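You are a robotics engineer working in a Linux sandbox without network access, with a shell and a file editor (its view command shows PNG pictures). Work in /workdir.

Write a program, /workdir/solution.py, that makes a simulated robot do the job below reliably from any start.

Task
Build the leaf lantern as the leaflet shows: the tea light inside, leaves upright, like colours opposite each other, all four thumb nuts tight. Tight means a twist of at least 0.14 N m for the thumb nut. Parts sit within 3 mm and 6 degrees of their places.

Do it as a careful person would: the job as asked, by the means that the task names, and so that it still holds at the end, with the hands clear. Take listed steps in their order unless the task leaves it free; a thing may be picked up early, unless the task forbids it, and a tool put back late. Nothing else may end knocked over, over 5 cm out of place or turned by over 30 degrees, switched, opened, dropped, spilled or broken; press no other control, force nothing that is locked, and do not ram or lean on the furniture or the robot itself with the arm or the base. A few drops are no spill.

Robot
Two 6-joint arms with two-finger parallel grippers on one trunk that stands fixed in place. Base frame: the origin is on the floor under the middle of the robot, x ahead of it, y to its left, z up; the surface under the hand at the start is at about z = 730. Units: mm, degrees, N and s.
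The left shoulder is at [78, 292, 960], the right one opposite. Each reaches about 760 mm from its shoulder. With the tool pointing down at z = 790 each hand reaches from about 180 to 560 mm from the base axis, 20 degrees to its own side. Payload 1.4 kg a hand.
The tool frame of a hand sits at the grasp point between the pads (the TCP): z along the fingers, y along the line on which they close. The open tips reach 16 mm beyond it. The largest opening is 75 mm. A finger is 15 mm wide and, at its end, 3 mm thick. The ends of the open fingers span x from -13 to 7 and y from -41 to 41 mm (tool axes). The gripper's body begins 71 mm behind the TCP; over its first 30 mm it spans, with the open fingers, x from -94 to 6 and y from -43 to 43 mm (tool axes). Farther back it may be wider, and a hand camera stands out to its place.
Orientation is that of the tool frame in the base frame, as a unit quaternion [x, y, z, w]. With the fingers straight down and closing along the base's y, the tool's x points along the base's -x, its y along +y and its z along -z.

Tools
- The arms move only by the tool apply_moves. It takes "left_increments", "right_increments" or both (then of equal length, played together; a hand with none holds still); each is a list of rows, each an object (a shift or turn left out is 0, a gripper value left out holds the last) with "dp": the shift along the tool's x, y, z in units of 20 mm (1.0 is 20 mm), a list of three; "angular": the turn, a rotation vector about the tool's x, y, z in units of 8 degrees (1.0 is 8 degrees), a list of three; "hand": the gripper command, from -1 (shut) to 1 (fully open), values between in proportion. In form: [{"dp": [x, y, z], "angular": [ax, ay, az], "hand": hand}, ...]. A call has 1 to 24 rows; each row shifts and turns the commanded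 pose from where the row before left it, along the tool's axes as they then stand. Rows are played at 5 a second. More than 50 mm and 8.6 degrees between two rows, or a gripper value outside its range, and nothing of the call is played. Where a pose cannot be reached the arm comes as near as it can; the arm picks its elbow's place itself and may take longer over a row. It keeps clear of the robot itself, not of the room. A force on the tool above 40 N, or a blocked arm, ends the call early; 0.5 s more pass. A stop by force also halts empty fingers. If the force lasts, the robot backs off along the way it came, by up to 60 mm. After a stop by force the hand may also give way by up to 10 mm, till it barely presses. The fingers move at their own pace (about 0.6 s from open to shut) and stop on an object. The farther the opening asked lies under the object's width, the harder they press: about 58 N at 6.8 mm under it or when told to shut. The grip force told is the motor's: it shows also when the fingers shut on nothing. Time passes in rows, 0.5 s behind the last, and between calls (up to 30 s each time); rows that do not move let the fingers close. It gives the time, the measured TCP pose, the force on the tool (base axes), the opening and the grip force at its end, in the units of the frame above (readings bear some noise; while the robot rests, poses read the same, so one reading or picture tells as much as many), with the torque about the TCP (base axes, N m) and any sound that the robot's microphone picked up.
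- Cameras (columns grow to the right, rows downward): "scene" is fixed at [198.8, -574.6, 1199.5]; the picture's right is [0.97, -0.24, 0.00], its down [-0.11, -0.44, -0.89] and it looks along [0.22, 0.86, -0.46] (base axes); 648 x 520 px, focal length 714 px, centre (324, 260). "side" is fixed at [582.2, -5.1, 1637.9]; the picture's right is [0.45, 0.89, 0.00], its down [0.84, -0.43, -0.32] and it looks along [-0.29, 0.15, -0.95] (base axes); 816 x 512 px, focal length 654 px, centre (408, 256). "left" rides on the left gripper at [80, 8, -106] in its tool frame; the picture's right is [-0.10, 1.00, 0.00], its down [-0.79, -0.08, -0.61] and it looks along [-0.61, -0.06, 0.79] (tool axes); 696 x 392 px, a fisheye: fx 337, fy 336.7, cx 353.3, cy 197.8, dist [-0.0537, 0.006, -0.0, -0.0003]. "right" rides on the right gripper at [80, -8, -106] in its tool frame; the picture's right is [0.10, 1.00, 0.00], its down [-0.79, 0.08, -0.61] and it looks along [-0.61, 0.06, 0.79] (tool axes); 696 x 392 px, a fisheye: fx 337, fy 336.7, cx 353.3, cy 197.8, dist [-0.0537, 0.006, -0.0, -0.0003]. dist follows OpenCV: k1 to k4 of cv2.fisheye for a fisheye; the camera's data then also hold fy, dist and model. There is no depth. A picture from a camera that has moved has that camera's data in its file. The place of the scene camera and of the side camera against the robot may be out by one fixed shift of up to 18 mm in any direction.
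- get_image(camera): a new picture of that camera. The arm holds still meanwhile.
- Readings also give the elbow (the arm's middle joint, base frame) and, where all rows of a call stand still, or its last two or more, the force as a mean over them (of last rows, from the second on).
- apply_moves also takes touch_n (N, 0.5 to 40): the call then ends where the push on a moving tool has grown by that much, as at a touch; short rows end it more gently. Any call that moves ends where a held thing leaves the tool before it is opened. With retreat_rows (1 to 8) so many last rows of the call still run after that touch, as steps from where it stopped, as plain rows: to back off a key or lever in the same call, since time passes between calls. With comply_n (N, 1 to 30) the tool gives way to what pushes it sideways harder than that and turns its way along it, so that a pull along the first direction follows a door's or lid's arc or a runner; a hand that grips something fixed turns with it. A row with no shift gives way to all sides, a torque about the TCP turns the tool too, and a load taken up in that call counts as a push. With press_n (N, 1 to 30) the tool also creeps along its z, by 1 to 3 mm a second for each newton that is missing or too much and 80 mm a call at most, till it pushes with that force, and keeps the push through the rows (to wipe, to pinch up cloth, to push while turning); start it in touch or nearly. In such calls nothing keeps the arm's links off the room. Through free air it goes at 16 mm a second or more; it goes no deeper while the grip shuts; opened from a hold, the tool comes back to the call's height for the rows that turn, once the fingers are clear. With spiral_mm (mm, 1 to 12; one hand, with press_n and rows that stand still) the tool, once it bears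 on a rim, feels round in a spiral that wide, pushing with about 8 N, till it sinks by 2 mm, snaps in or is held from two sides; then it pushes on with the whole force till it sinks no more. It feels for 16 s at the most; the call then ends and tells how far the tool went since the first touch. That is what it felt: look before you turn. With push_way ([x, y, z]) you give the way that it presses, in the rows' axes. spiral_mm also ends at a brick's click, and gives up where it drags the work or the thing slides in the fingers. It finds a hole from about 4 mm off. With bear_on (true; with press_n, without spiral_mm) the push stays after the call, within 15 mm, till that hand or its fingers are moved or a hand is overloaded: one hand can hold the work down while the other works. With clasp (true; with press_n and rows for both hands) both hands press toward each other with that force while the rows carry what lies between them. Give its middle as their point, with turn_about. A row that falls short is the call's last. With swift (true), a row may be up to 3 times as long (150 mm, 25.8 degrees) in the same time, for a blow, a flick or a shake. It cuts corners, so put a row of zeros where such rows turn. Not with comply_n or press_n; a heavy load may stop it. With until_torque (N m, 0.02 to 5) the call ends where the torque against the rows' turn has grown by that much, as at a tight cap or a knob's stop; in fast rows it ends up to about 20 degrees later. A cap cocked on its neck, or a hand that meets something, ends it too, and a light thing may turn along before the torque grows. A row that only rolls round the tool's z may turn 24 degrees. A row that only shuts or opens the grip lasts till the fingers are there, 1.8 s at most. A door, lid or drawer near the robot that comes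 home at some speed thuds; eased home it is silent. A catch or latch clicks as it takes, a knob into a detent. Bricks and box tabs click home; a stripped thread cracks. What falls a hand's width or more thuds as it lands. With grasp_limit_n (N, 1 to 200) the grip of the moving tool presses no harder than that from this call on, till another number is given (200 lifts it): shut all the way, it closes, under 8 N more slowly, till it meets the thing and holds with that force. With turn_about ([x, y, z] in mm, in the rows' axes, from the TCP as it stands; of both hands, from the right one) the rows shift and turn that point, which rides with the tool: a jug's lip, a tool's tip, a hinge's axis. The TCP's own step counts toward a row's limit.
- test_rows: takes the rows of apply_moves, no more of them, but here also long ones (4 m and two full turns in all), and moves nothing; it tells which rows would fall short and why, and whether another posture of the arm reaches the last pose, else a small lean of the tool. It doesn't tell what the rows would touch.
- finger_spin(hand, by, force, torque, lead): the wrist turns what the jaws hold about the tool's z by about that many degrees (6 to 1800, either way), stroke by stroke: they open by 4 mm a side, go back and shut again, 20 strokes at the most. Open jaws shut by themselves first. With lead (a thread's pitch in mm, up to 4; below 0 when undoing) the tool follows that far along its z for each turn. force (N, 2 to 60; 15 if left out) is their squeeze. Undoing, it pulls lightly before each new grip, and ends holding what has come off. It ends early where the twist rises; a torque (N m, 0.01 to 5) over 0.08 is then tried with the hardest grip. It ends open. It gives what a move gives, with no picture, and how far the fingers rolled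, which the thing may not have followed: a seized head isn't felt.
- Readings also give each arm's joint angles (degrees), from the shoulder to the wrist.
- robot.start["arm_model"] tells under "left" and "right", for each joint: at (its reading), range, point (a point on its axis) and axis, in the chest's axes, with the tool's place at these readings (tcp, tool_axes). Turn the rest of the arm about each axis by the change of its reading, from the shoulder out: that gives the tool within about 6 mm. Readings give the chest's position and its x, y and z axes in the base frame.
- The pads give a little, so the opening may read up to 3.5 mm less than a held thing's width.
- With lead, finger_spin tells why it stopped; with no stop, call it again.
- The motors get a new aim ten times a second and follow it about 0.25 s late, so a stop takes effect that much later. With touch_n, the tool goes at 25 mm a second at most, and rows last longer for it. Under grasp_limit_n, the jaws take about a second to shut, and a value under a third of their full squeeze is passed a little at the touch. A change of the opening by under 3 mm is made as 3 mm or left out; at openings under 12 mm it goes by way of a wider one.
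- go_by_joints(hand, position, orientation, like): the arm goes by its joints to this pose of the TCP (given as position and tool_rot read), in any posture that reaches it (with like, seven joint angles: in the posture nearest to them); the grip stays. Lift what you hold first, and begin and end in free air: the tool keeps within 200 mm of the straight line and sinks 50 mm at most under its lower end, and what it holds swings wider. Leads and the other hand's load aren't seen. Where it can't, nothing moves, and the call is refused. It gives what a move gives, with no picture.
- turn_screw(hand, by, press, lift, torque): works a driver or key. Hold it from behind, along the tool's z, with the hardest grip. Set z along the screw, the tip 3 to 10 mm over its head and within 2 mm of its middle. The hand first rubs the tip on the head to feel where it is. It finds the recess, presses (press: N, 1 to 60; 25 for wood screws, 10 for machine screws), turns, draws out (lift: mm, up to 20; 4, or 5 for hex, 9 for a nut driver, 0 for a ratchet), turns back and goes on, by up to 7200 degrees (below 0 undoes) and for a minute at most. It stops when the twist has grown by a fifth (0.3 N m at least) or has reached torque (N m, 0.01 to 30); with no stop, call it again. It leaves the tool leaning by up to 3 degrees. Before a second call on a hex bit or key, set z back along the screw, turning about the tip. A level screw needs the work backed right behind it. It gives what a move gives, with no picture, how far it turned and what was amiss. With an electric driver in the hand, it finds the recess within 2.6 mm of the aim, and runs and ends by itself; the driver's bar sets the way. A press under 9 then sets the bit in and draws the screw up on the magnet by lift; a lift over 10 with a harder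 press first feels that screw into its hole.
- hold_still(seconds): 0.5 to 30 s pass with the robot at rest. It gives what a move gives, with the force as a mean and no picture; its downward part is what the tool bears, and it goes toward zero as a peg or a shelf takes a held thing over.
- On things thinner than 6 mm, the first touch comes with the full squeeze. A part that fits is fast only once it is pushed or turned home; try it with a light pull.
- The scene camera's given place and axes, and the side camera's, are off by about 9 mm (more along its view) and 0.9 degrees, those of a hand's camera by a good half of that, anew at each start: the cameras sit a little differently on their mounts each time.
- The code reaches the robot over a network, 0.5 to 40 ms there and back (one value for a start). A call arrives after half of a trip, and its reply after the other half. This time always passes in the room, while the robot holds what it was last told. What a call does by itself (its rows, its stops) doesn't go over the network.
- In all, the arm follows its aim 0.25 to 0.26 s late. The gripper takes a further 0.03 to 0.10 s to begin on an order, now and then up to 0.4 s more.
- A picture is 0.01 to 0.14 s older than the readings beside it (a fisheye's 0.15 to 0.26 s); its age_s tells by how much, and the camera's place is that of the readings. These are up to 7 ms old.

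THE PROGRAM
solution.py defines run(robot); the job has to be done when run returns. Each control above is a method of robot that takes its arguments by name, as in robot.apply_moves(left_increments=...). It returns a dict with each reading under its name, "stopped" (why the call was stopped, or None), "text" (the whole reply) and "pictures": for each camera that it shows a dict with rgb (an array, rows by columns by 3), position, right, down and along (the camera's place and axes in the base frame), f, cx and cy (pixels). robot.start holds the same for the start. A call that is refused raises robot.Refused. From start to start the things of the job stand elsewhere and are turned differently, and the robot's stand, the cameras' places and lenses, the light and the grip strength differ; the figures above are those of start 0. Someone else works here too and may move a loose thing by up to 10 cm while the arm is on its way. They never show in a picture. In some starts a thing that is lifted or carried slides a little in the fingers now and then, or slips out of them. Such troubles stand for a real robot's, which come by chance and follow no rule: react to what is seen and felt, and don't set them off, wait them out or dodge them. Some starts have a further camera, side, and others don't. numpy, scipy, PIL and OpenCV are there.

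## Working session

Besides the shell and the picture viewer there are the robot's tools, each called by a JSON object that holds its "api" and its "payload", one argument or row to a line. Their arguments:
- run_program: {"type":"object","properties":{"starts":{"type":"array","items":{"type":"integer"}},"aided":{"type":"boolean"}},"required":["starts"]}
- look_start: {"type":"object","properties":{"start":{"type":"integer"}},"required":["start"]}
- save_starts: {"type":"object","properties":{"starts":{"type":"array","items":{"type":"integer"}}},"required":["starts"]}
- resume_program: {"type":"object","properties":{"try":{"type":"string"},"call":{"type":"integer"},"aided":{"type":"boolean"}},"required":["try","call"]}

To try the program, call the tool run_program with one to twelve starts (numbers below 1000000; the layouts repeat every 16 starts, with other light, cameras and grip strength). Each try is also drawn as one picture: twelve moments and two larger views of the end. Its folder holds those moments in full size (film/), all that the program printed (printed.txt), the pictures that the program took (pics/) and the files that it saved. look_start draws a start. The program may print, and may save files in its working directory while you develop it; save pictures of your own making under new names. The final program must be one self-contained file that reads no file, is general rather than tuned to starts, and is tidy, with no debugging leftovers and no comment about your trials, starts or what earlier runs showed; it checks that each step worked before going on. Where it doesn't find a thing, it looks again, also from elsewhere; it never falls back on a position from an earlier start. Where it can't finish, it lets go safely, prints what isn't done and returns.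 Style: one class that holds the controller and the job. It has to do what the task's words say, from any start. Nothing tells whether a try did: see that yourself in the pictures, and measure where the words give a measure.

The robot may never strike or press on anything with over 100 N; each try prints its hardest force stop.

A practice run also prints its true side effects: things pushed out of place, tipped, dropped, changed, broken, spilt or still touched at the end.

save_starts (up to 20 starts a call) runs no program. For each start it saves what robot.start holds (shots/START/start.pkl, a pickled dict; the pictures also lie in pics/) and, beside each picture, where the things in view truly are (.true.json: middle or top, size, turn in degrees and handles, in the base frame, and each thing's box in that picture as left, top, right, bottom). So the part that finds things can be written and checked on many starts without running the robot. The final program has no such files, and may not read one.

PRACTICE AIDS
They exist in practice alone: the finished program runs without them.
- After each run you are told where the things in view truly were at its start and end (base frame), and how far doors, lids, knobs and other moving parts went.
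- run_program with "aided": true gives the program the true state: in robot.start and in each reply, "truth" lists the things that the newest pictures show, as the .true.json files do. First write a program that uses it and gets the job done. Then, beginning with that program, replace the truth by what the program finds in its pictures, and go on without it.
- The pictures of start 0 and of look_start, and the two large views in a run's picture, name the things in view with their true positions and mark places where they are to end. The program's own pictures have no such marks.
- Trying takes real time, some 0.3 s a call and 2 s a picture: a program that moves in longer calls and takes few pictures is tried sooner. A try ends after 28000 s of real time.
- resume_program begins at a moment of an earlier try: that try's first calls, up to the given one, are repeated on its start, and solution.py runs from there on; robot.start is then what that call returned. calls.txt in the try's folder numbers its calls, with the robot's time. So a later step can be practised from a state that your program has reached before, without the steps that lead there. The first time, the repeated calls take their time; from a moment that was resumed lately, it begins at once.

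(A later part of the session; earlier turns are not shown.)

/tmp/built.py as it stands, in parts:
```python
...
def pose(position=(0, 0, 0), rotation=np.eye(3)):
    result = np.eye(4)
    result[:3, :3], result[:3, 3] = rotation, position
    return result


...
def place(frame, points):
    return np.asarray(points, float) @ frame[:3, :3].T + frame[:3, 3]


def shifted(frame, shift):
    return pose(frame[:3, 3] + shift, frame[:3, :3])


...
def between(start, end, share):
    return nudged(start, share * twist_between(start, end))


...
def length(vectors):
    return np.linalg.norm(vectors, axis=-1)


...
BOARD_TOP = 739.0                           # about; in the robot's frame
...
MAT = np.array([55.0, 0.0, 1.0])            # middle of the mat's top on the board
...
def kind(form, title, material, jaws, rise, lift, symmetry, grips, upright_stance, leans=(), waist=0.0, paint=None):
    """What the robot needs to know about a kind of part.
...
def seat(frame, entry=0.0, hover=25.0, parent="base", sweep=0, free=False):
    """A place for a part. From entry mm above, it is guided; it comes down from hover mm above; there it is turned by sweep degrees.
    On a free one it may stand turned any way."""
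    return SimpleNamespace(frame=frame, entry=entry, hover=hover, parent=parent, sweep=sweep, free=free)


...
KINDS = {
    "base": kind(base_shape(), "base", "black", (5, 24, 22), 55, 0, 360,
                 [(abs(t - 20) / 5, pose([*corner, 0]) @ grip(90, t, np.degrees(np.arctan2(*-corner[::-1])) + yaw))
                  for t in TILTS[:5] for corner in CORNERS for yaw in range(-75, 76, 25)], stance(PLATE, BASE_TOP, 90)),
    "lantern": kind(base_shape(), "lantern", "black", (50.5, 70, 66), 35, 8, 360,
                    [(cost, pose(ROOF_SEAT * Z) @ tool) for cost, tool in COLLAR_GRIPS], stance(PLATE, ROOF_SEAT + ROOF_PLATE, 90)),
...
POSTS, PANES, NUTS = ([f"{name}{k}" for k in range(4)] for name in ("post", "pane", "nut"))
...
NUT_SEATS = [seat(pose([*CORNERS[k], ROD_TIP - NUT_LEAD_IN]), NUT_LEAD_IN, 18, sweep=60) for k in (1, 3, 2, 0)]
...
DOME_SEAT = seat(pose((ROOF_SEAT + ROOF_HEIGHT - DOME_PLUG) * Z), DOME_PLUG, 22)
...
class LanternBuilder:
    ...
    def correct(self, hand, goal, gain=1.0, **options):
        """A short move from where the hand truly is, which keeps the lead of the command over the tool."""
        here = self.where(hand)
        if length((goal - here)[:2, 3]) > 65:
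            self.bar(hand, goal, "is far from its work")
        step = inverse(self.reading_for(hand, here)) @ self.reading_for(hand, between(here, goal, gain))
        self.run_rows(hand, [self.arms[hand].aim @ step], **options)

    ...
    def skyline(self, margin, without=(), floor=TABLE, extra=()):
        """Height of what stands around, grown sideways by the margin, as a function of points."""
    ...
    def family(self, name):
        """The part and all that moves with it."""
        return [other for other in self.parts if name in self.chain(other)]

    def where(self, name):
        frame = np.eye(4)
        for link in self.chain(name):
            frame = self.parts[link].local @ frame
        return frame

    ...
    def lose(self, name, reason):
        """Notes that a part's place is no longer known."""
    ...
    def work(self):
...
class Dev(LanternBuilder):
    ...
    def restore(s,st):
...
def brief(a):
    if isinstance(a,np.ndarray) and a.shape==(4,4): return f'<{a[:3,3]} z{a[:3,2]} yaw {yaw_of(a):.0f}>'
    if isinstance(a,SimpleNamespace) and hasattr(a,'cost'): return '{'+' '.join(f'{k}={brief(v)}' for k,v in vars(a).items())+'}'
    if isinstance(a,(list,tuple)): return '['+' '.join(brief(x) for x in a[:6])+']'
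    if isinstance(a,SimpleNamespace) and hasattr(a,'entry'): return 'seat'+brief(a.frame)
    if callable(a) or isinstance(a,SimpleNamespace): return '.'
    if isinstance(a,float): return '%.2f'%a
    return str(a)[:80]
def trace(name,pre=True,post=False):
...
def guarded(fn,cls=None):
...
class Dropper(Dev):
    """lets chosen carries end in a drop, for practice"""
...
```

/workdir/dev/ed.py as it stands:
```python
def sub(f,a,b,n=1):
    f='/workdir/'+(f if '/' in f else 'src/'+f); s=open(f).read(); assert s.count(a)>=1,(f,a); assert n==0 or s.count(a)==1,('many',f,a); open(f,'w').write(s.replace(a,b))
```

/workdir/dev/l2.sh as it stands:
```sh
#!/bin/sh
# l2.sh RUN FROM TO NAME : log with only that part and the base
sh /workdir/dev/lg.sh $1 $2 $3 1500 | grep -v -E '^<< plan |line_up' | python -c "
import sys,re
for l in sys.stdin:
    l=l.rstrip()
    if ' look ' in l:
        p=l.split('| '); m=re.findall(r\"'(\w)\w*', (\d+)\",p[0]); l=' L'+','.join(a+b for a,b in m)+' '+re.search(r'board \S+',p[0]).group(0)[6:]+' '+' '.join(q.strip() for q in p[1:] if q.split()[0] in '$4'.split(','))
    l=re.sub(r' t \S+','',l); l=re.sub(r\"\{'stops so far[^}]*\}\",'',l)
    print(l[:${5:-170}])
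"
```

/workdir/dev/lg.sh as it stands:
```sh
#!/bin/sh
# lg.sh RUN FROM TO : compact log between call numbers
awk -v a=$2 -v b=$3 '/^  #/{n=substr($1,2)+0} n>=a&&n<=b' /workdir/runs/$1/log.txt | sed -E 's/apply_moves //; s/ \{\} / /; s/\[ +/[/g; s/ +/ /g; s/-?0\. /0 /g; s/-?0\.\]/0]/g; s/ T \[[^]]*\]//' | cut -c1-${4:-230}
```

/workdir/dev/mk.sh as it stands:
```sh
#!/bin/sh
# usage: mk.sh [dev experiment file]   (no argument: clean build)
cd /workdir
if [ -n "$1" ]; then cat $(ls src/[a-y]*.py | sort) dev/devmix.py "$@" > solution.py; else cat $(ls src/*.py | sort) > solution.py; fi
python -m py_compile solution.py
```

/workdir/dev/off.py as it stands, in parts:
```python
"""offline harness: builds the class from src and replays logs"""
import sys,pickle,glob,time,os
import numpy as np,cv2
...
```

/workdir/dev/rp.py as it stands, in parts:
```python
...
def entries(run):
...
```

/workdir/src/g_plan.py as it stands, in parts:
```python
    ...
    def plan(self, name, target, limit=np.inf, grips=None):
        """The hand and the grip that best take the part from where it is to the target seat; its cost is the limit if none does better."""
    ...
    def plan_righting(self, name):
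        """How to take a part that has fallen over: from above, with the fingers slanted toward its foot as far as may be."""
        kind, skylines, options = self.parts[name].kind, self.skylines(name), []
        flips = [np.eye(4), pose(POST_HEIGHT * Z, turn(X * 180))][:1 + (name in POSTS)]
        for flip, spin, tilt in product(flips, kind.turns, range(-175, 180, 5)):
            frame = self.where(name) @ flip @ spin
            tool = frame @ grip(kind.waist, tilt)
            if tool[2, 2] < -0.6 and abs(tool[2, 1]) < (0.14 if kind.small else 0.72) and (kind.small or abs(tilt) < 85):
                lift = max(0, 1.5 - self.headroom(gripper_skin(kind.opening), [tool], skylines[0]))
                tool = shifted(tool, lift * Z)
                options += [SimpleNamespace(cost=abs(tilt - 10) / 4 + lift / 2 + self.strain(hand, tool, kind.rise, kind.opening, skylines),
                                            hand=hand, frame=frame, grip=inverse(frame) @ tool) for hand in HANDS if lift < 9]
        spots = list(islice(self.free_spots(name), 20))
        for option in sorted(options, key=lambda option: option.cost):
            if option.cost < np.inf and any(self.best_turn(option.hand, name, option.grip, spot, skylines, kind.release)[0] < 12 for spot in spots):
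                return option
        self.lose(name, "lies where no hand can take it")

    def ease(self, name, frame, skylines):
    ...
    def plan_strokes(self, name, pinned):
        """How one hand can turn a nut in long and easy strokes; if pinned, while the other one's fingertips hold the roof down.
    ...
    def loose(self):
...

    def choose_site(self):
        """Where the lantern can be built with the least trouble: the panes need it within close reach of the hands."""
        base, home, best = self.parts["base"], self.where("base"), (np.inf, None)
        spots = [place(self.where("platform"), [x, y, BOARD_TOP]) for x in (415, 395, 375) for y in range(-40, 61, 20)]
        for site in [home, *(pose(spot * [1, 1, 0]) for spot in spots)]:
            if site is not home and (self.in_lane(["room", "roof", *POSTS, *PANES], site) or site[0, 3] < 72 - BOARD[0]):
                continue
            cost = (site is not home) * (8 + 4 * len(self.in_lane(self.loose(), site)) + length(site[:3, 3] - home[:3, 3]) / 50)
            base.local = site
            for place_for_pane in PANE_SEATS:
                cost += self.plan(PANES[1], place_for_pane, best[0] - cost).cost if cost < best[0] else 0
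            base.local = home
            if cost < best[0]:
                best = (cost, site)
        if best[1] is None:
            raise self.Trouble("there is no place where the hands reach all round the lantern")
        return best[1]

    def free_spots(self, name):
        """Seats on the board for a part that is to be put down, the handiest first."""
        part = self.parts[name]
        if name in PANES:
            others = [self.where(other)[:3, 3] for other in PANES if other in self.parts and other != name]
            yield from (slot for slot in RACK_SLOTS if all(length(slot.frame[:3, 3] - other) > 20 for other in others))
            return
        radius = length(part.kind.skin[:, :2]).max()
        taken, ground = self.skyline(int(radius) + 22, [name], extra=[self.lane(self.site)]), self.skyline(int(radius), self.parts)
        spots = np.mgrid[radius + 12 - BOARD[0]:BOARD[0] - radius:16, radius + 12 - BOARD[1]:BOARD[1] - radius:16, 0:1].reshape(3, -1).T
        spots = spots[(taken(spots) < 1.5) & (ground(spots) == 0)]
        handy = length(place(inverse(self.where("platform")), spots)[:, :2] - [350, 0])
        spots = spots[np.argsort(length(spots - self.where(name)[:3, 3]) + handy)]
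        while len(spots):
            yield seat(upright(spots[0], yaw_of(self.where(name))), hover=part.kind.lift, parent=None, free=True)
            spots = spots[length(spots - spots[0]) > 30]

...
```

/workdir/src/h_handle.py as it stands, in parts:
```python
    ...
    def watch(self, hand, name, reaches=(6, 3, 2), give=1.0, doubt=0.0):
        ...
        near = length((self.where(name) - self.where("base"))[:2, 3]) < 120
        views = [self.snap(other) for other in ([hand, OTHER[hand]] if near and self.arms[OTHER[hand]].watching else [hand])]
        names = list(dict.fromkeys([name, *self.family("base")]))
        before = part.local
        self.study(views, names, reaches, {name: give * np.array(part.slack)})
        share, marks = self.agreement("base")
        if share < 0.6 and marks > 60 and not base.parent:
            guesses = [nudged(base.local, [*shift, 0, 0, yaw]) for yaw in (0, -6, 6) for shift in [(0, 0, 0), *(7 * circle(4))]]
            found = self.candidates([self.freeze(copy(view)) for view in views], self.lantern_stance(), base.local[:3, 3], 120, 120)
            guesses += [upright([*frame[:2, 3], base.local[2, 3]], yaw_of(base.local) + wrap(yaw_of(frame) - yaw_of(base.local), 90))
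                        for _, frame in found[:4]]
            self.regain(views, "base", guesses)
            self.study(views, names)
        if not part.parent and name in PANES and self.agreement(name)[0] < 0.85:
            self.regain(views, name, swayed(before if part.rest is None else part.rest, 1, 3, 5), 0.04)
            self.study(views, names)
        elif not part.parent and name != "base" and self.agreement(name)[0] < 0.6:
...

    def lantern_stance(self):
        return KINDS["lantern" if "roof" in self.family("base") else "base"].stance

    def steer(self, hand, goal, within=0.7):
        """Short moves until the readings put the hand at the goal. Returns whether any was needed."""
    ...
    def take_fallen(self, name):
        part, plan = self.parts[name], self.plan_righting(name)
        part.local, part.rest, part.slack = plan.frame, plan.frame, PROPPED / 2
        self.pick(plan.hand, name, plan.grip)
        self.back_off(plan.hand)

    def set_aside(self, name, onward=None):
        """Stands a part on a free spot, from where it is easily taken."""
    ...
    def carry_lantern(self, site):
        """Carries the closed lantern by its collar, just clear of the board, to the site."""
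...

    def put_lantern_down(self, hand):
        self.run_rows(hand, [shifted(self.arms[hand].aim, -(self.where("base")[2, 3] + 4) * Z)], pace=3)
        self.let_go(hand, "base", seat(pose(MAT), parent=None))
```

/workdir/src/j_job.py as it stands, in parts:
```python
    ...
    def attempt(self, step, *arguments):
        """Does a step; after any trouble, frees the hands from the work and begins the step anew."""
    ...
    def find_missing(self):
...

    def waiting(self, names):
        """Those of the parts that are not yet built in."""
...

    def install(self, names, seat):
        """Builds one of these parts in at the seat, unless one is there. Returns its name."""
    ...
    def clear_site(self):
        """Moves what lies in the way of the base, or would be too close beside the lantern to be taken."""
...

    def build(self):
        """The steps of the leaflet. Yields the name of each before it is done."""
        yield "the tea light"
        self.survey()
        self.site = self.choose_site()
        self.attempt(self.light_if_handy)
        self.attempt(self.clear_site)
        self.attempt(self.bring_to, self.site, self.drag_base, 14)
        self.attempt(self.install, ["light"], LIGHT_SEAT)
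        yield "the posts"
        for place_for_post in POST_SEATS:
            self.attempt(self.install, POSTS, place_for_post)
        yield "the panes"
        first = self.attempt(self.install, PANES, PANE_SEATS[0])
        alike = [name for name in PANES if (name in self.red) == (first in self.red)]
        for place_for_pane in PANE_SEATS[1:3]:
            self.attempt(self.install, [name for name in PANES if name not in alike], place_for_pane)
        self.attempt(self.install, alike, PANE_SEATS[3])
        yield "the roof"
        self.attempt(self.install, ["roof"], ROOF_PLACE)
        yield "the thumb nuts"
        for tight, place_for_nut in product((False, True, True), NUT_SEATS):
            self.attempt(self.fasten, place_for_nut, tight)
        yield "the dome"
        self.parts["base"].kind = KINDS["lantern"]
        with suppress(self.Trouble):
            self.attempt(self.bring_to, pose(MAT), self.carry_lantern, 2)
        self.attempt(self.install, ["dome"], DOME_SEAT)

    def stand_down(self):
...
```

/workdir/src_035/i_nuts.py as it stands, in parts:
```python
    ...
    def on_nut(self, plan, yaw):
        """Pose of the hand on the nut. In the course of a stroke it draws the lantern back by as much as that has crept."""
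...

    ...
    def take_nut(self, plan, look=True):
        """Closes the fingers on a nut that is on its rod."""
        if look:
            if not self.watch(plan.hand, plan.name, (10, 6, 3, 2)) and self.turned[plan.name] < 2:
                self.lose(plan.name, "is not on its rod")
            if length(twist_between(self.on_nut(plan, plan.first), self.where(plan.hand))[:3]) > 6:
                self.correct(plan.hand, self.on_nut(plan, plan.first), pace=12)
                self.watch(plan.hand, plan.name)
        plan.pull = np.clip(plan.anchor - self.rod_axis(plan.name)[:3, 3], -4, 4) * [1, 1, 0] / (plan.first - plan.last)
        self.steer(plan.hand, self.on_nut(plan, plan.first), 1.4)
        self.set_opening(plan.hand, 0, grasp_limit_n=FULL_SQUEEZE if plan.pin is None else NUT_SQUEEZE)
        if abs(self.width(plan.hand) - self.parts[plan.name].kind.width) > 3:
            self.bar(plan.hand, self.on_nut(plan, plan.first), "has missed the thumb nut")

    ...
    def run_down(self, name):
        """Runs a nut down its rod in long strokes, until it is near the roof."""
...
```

```bash
cd /workdir && sh dev/l2.sh 036_start314 1151 1154 nut1,nut2,nut3,nut0 220 | grep ' L'; sh dev/l2.sh 036_start314 1164 1167 nut1 220 | grep ' L'; sh dev/lg.sh 036_start314 1168 1190 200 | grep -v 'follow_b\|offset\|back_off' | sed -E 's/\| (post|pane|light)[^|]*//g' | cut -c1-190 | head -30; cd dev; python rp.py 036_start314 /workdir/v/a.png 1151,2,nut1,7 1153,2,nut1,7 1166,2,nut1,7 1166,1
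```

```text
 Lr1153 0.98 nut1 0.81/72 [0.04 0.07 -0.13 0 0 0 ] nut0 0.86/65 [-0.06 0.05 -0.27 0 0 0 ] nut2 0.90/67 [-0.02 -0.05 -0.16 0 0 0 ] nut3 0.88/73 [-0.02 0.05 -0.22 0 0 0 ]
 Lr1166 1.00 nut1 0.84/64 [0.06 0.04 -0.14 0 0 0 ]
 #1168 left 3 t 1423.3 w 0.0 F [-0.1, 0.2, -1.4] 
 #1169 right 3 t 1424.5 w 34.1 F [0.4, -1.1, -2.1] 
>> install [nut0 nut1 nut2 nut3] seat<[50 50 122.6] z[0 0 1.] yaw 0>
>> run_down nut1
>> tighten nut1
<< plan_strokes nut1 {cost=41.67 name=nut1 hand=right grip=<[-2.39 0 21.6 ] z[0.34 0 -0.94] yaw 180> first=120 last=75 pin=<[-114.78 -99.06 136.96] z[0.49 -0.41 -0.77] yaw 139> anchor=[12.38
>> travel left <[-160.79 303.16 231.53] z[0.04 0.02 -1. ] yaw 180> clearance=-inf
 #1170 left 22 t 1431.1 w 0.0 F [-1.2, -0.2, -0.6] 
>> travel right <[11.94 -118.33 165.25] z[0.06 0.35 -0.94] yaw -101> 34
 #1171 right 9 t 1433.5 w 34.1 F [-2.6, -2.0, -0.5] 
>> travel left <[-114.78 -99.06 156.96] z[0.49 -0.41 -0.77] yaw 139> 0 clearance=4
 #1172 left 20 t 1438.1 w 0.0 F [0.3, 0.2, 0.3] 
>> travel right <[11.94 -118.33 165.25] z[0.06 0.35 -0.94] yaw -101> 34 clearance=4
 #1173 right 2 t 1439.1 w 34.1 F [2.2, 0.4, 0.7] 
>> pin_down left <[-114.78 -99.06 136.96] z[0.49 -0.41 -0.77] yaw 139>
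 look [('left', 1174)] board 0.97 left [0 0.03 -0.06 0.02 0.03 -0.04] | roof 0.72/99 [0.08 -0.63 0.17 0.3 -0.09 0.2 ] 
 #1175 left 2 t 1440.2 w 0.0 F [0.7, -2.2, 0.0] 
 #1176 left 4 t 1441.5 w 0.0 F [-0.8, 1.4, 6.8] 
 #1177 left 2 t 1442.4 w 0.0 F [-1.8, 2.0, 8.8] 
 #1178 left 2 t 1443.3 w 0.0 F [-2.5, 2.7, 12.7] 
 look [('right', 1179)] board 0.99 right [1.07 1.2 0.8 -0.24 0.29 0 ] | nut1 0.90/70 [-0.07 0.08 0.03 0 0 0 ] | base 1.00/12 [-1.48 -0.82 0.08 0.17 -0.18 0.22] 
 #1180 right 3 t 1444.6 w 34.1 F [2.7, 1.3, 0.5] 
 look [('right', 1181)] board 0.99 right [0.14 -0.35 0.04 0.04 -0.02 0.07] | nut1 0.81/73 [0 0.08 0.07 0 0 0 ] | base 0.94/17 [0.22 -0.05 0.09 0.02 -0.04 0.11] 
 #1182 right 1 {'grasp_limit_n': 50} t 1445.9 w 20.5 F [3.6, 1.1, 1.9] 
 #1183 right 4 {'swift': True} t 1447.2 w 20.5 F [0.4, -0.7, 3.8] 
 stroke nut1 (120.0, 111.0, 2.0) felt [0.02] left 0.30/5.53
 #1184 right 4 {'swift': True} t 1448.5 w 20.5 F [2.1, 2.0, 6.2] 
 stroke nut1 (111.0, 102.0, 2.0) felt [0.01] left 0.28/5.55
 #1185 right 4 {'swift': True} t 1449.8 w 20.5 F [-1.4, -1.9, 0.8] 
 stroke nut1 (102.0, 93.0, 2.0) felt [-0.02] left 0.25/5.58
```

View /workdir/v/a.png

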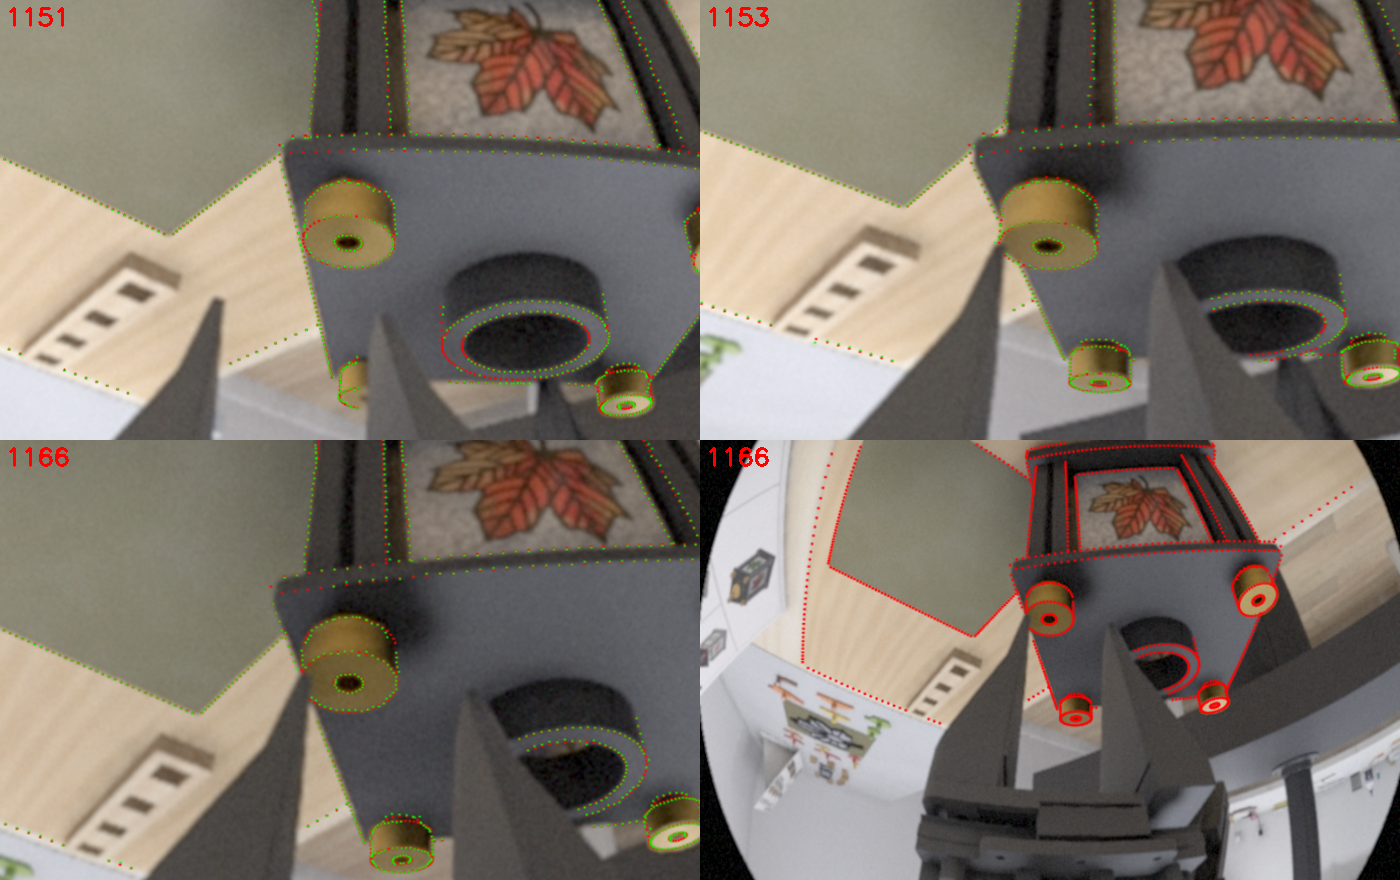

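```bash
cd /workdir/dev && python - <<'E'
from ed import sub
sub('i_nuts.py','''                self.correct(plan.hand, self.on_nut(plan, plan.first), pace=12)
''','''                self.steer(plan.hand, shifted(self.on_nut(plan, plan.first), 22 * Z), 2)
                self.correct(plan.hand, self.on_nut(plan, plan.first), pace=12)
''')
sub('g_plan.py','''                return option
        self.lose(name, "lies where no hand can take it")
''','''                return option
        return None
''')
sub('g_plan.py','''    def choose_site(self):
        """Where the lantern can be built with the least trouble: the panes need it within close reach of the hands."""
        base, home, best = self.parts["base"], self.where("base"), (np.inf, None)
        spots = [place(self.where("platform"), [x, y, BOARD_TOP]) for x in (415, 395, 375) for y in range(-40, 61, 20)]
        for site in [home, *(pose(spot * [1, 1, 0]) for spot in spots)]:
''','''    def sites(self, ahead, left):
        """Poses on the board at these distances ahead of the robot and to its left."""
        return [pose(place(self.where("platform"), [x, y, BOARD_TOP]) * [1, 1, 0]) for x in ahead for y in left]

    def choose_site(self):
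        """Where the lantern can be built with the least trouble: the panes need it within close reach of the hands."""
        base, home, best = self.parts["base"], self.where("base"), (np.inf, None)
        for site in [home, *self.sites((415, 395, 375), range(-40, 61, 20))]:
''')
sub('g_plan.py','''    def free_spots(self, name):''','''    def site_clear_of(self, name):
        """Where the lantern can be carried in a straight line to leave more room round the part, if anywhere."""
        here, spot, ground = self.where("base"), self.where(name)[:3, 3], self.skyline(3, ["base"])
        footprint, best = np.mgrid[-66:67:6, -66:67:6, 0:1].reshape(3, -1).T, (length(here[:3, 3] - spot) + 15, None)
        for site in self.sites(range(355, 456, 20), range(-140, 141, 20)):
            way = length(site[:3, 3] - here[:3, 3])
            gain = min(length(site[:3, 3] - spot), 220) - way / 8
            if gain > best[0]:
                heights = ground(np.array([place(between(here, site, share), footprint) for share in np.linspace(10 / way, 1, 12)]))
                if heights.max() < 2 and heights[-1].min() >= 0:
                    best = (gain, site)
        return best[1]

    def free_spots(self, name):''')
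sub('h_handle.py','''        part, plan = self.parts[name], self.plan_righting(name)
''','''        part, plan = self.parts[name], self.plan_righting(name)
        if not plan:
            self.handled = None
            self.make_way(name)
            self.lose(name, "lies where no hand can take it")
''')
sub('h_handle.py','''    def put_lantern_down(self, hand):''','''    def make_way(self, name):
        """Carries the lantern away from a part that lies too close beside it, if enough nuts hold it together."""
        nuts = [nut for nut in NUTS if nut in self.family("base")]
        if len(nuts) > 1 and self.site_clear_of(name) is not None:
            for nut in nuts:
                self.run_down(nut)
            site = self.site_clear_of(name)
            if site is not None:
                self.carry_lantern(site)

    def put_lantern_down(self, hand):''')
sub('h_handle.py','''self.lantern_stance(), base.local''','''base.kind.stance, base.local''')
sub('h_handle.py','''    def lantern_stance(self):
        return KINDS["lantern" if "roof" in self.family("base") else "base"].stance

''','')
sub('j_job.py','''        yield "the thumb nuts"
''','''        self.parts["base"].kind = KINDS["lantern"]
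        yield "the thumb nuts"
        for place_for_nut in NUT_SEATS:
            self.attempt(self.install, NUTS, place_for_nut)
''')
sub('j_job.py','''        self.parts["base"].kind = KINDS["lantern"]
        with suppress(self.Trouble):
            self.attempt(self.bring_to, pose(MAT), self.carry_lantern, 2)
        self.attempt(self.install, ["dome"], DOME_SEAT)
''','''        self.site = pose(MAT)
        self.attempt(self.crown)
''')
sub('j_job.py','''    def build(self):''','''    def crown(self):
        """Takes the lantern back to its mat, and puts the dome on."""
        self.find_missing()
        if self.waiting(["dome"]):
            self.clear_site()
            with suppress(self.Trouble):
                self.attempt(self.bring_to, self.site, self.carry_lantern, 2)
        self.install(["dome"], DOME_SEAT)

    def build(self):''')
E
grep -n lantern_stance ../src/* ; cat > q5.py <<'E'
from rp import *
import time
for run,name in (('036_start302',None),('036_start307',None),('035_start114',None)):
    d=[d for d in entries(run) if d['tag']=='mark' and any(n.startswith('nut') for n in d['state']['missing']) and 'roof' in d['state']['parts']][-1]
    s=Dev.__new__(Dev); s.restore(d['state']); s.barred=[]
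    name=list(s.missing)[0]; s.parts[name]=s.missing.pop(name); s.parts['base'].kind=KINDS['lantern']
    print(run,d['n'],name,brief(s.where(name)),'base',brief(s.where('base')),[n for n in NUTS if n in s.family('base')])
    t=time.time(); site=s.site_clear_of(name); print(' site',brief(site),time.time()-t)
    if site is None:
        for n in s.loose():
            if n!=name and n in NUTS: del s.parts[n]
        site=s.site_clear_of(name); print(' site',brief(site))
    print(' carry',brief(s.plan('base',seat(site,hover=30,parent=None)))[:40])
    s.parts['base'].local=site
    print(' plan',[brief(s.plan(name,x))[:30] for x in NUT_SEATS],brief(s.plan_righting(name))[:60])
    for n in NUTS:
        if n in s.family('base'): print('  ',n,brief(s.plan_strokes(n,True))[:40])
E
python q5.py
```

```text
036_start302 856 nut3 <[-97.39 -28.72  10.49] z[ 1.   -0.02 -0.  ] yaw 89> base <[ 33.8  -66.74   1.43] z[0.01 0.01 1.  ] yaw 11> ['nut0', 'nut2']
 site <[  98.36 -127.56    0.  ] z[0. 0. 1.] yaw 0> 0.03356027603149414
 carry {cost=0.22 name=base hand=right grip=<[ 
 plan ['{cost=inf hand=None}', '{cost=inf hand=None}', '{cost=inf hand=None}', '{cost=inf hand=None}'] {cost=21.02 hand=right frame=<[-97.39 -28.72  10.49] z[ 1.  
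   nut0 {cost=28.37 name=nut0 hand=left grip=<[-
   nut2 {cost=28.87 name=nut2 hand=right grip=<[
036_start307 961 nut2 <[-105.78  -84.07   -0.05] z[ 0. -0.  1.] yaw -0> base <[-20.5  -70.1    1.44] z[0. 0. 1.] yaw -18> ['nut0', 'nut1', 'nut3']
 site <[55.79 57.46  0.  ] z[0. 0. 1.] yaw 0> 0.05299830436706543
 carry {cost=3.75 name=base hand=left grip=<[ -
 plan ['{cost=13.34 name=nut2 hand=lef', '{cost=7.96 name=nut2 hand=left', '{cost=9.58 name=nut2 hand=left', '{cost=5.40 name=nut2 hand=left'] {cost=1.35 hand=right frame=<[-105.78  -84.07   -0.05] z[ 0.
   nut0 {cost=43.85 name=nut0 hand=right grip=<[
   nut1 {cost=27.54 name=nut1 hand=left grip=<[-
   nut3 {cost=25.89 name=nut3 hand=left grip=<[-Traceback (most recent call last):
  File "/workdir/dev/q5.py", line 4, in <module>
    d=[d for d in entries(run) if d['tag']=='mark' and any(n.startswith('nut') for n in d['state']['missing']) and 'roof' in d['state']['parts']][-1]
      ~~~~~~~~~~~~~~~~~~~~~~~~~~~~~~~~~~~~~~~~~~~~~~~~~~~~~~~~~~~~~~~~~~~~~~~~~~~~~~~~~~~~~~~~~~~~~~~~~~~~~~~~~~~~~~~~~~~~~~~~~~~~~~~~~~~~~~~~~~~^^^^
IndexError: list index out of range
```

```bash
cd /workdir && cat dev/x14.py; cat > dev/x15.py <<'E'

Dropper.odds=dict(nut=.5,dome=.7)
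trace('make_way'); trace('site_clear_of',False,True); trace('crown')
def job(s): s.work()
run=guarded(job,Dropper)
E
sh dev/mk.sh dev/x15.py && cd dev && timeout 400 python dry.py 3 2>&1 | tail -8 | cut -c1-300
```

```text
TRIES=5
Dropper.odds=dict(light=.5,post=.25,roof=.5,nut=.55,dome=.8)
_vp=LanternBuilder.viewpoints
Dropper.viewpoints=lambda s,p:_vp(s,p)[:12]
def job(s):
    gone=[]
    def go(*a):
        try: return s.attempt(*a)
        except s.Trouble as e:
            print('GIVEUP',end=' '); log('** GIVEUP')
            for n in list(s.missing): del s.missing[n]; gone.append(n)
            if s.handled in s.parts and s.handled not in s.family('base'): gone.append(s.handled)
            s.attempt(s.stand_down)
    s.survey(); s.site=s.choose_site()
    if "light" in s.parts and s.plan("light", LIGHT_SEAT, 15).hand: go(s.install,['light'],LIGHT_SEAT)
    s.attempt(s.clear_site); s.attempt(s.bring_to,s.site,s.drag_base,14)
    if 'light' not in gone: go(s.install,['light'],LIGHT_SEAT)
    for p in POST_SEATS:
        if s.waiting([n for n in POSTS if n not in gone]): go(s.install,[n for n in POSTS if n not in gone],p)
    if not s.waiting(POSTS):
        for p in PANE_SEATS: go(s.install,[n for n in PANES if n not in gone],p)
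    go(s.install,['roof'],ROOF_PLACE)
    for p in NUT_SEATS[:3]: go(s.install,[n for n in NUTS if n not in gone],p)
    if 'roof' in s.family('base'): go(s.install,['dome'],DOME_SEAT)
run=guarded(job,Dropper)
3 [400.  22.] 77s site[395. -40.] board[ -5. -62.] light:r25 ASIDE nut1:r10 drag post2:l40 post3:l20 post1:l20 post0:l20 pane0:r20 pane1:r15 pane2:r15 pane3:r15 roof:l20 nut1:r10 nut0:l10 ASIDE nut3:r15 nut3:r20 nut2:r15 [r180 NOPIN c50] [l180 NOPIN c51] [l135 NOPIN c55] [r180 NOPIN c50] [r90 pin40 
```

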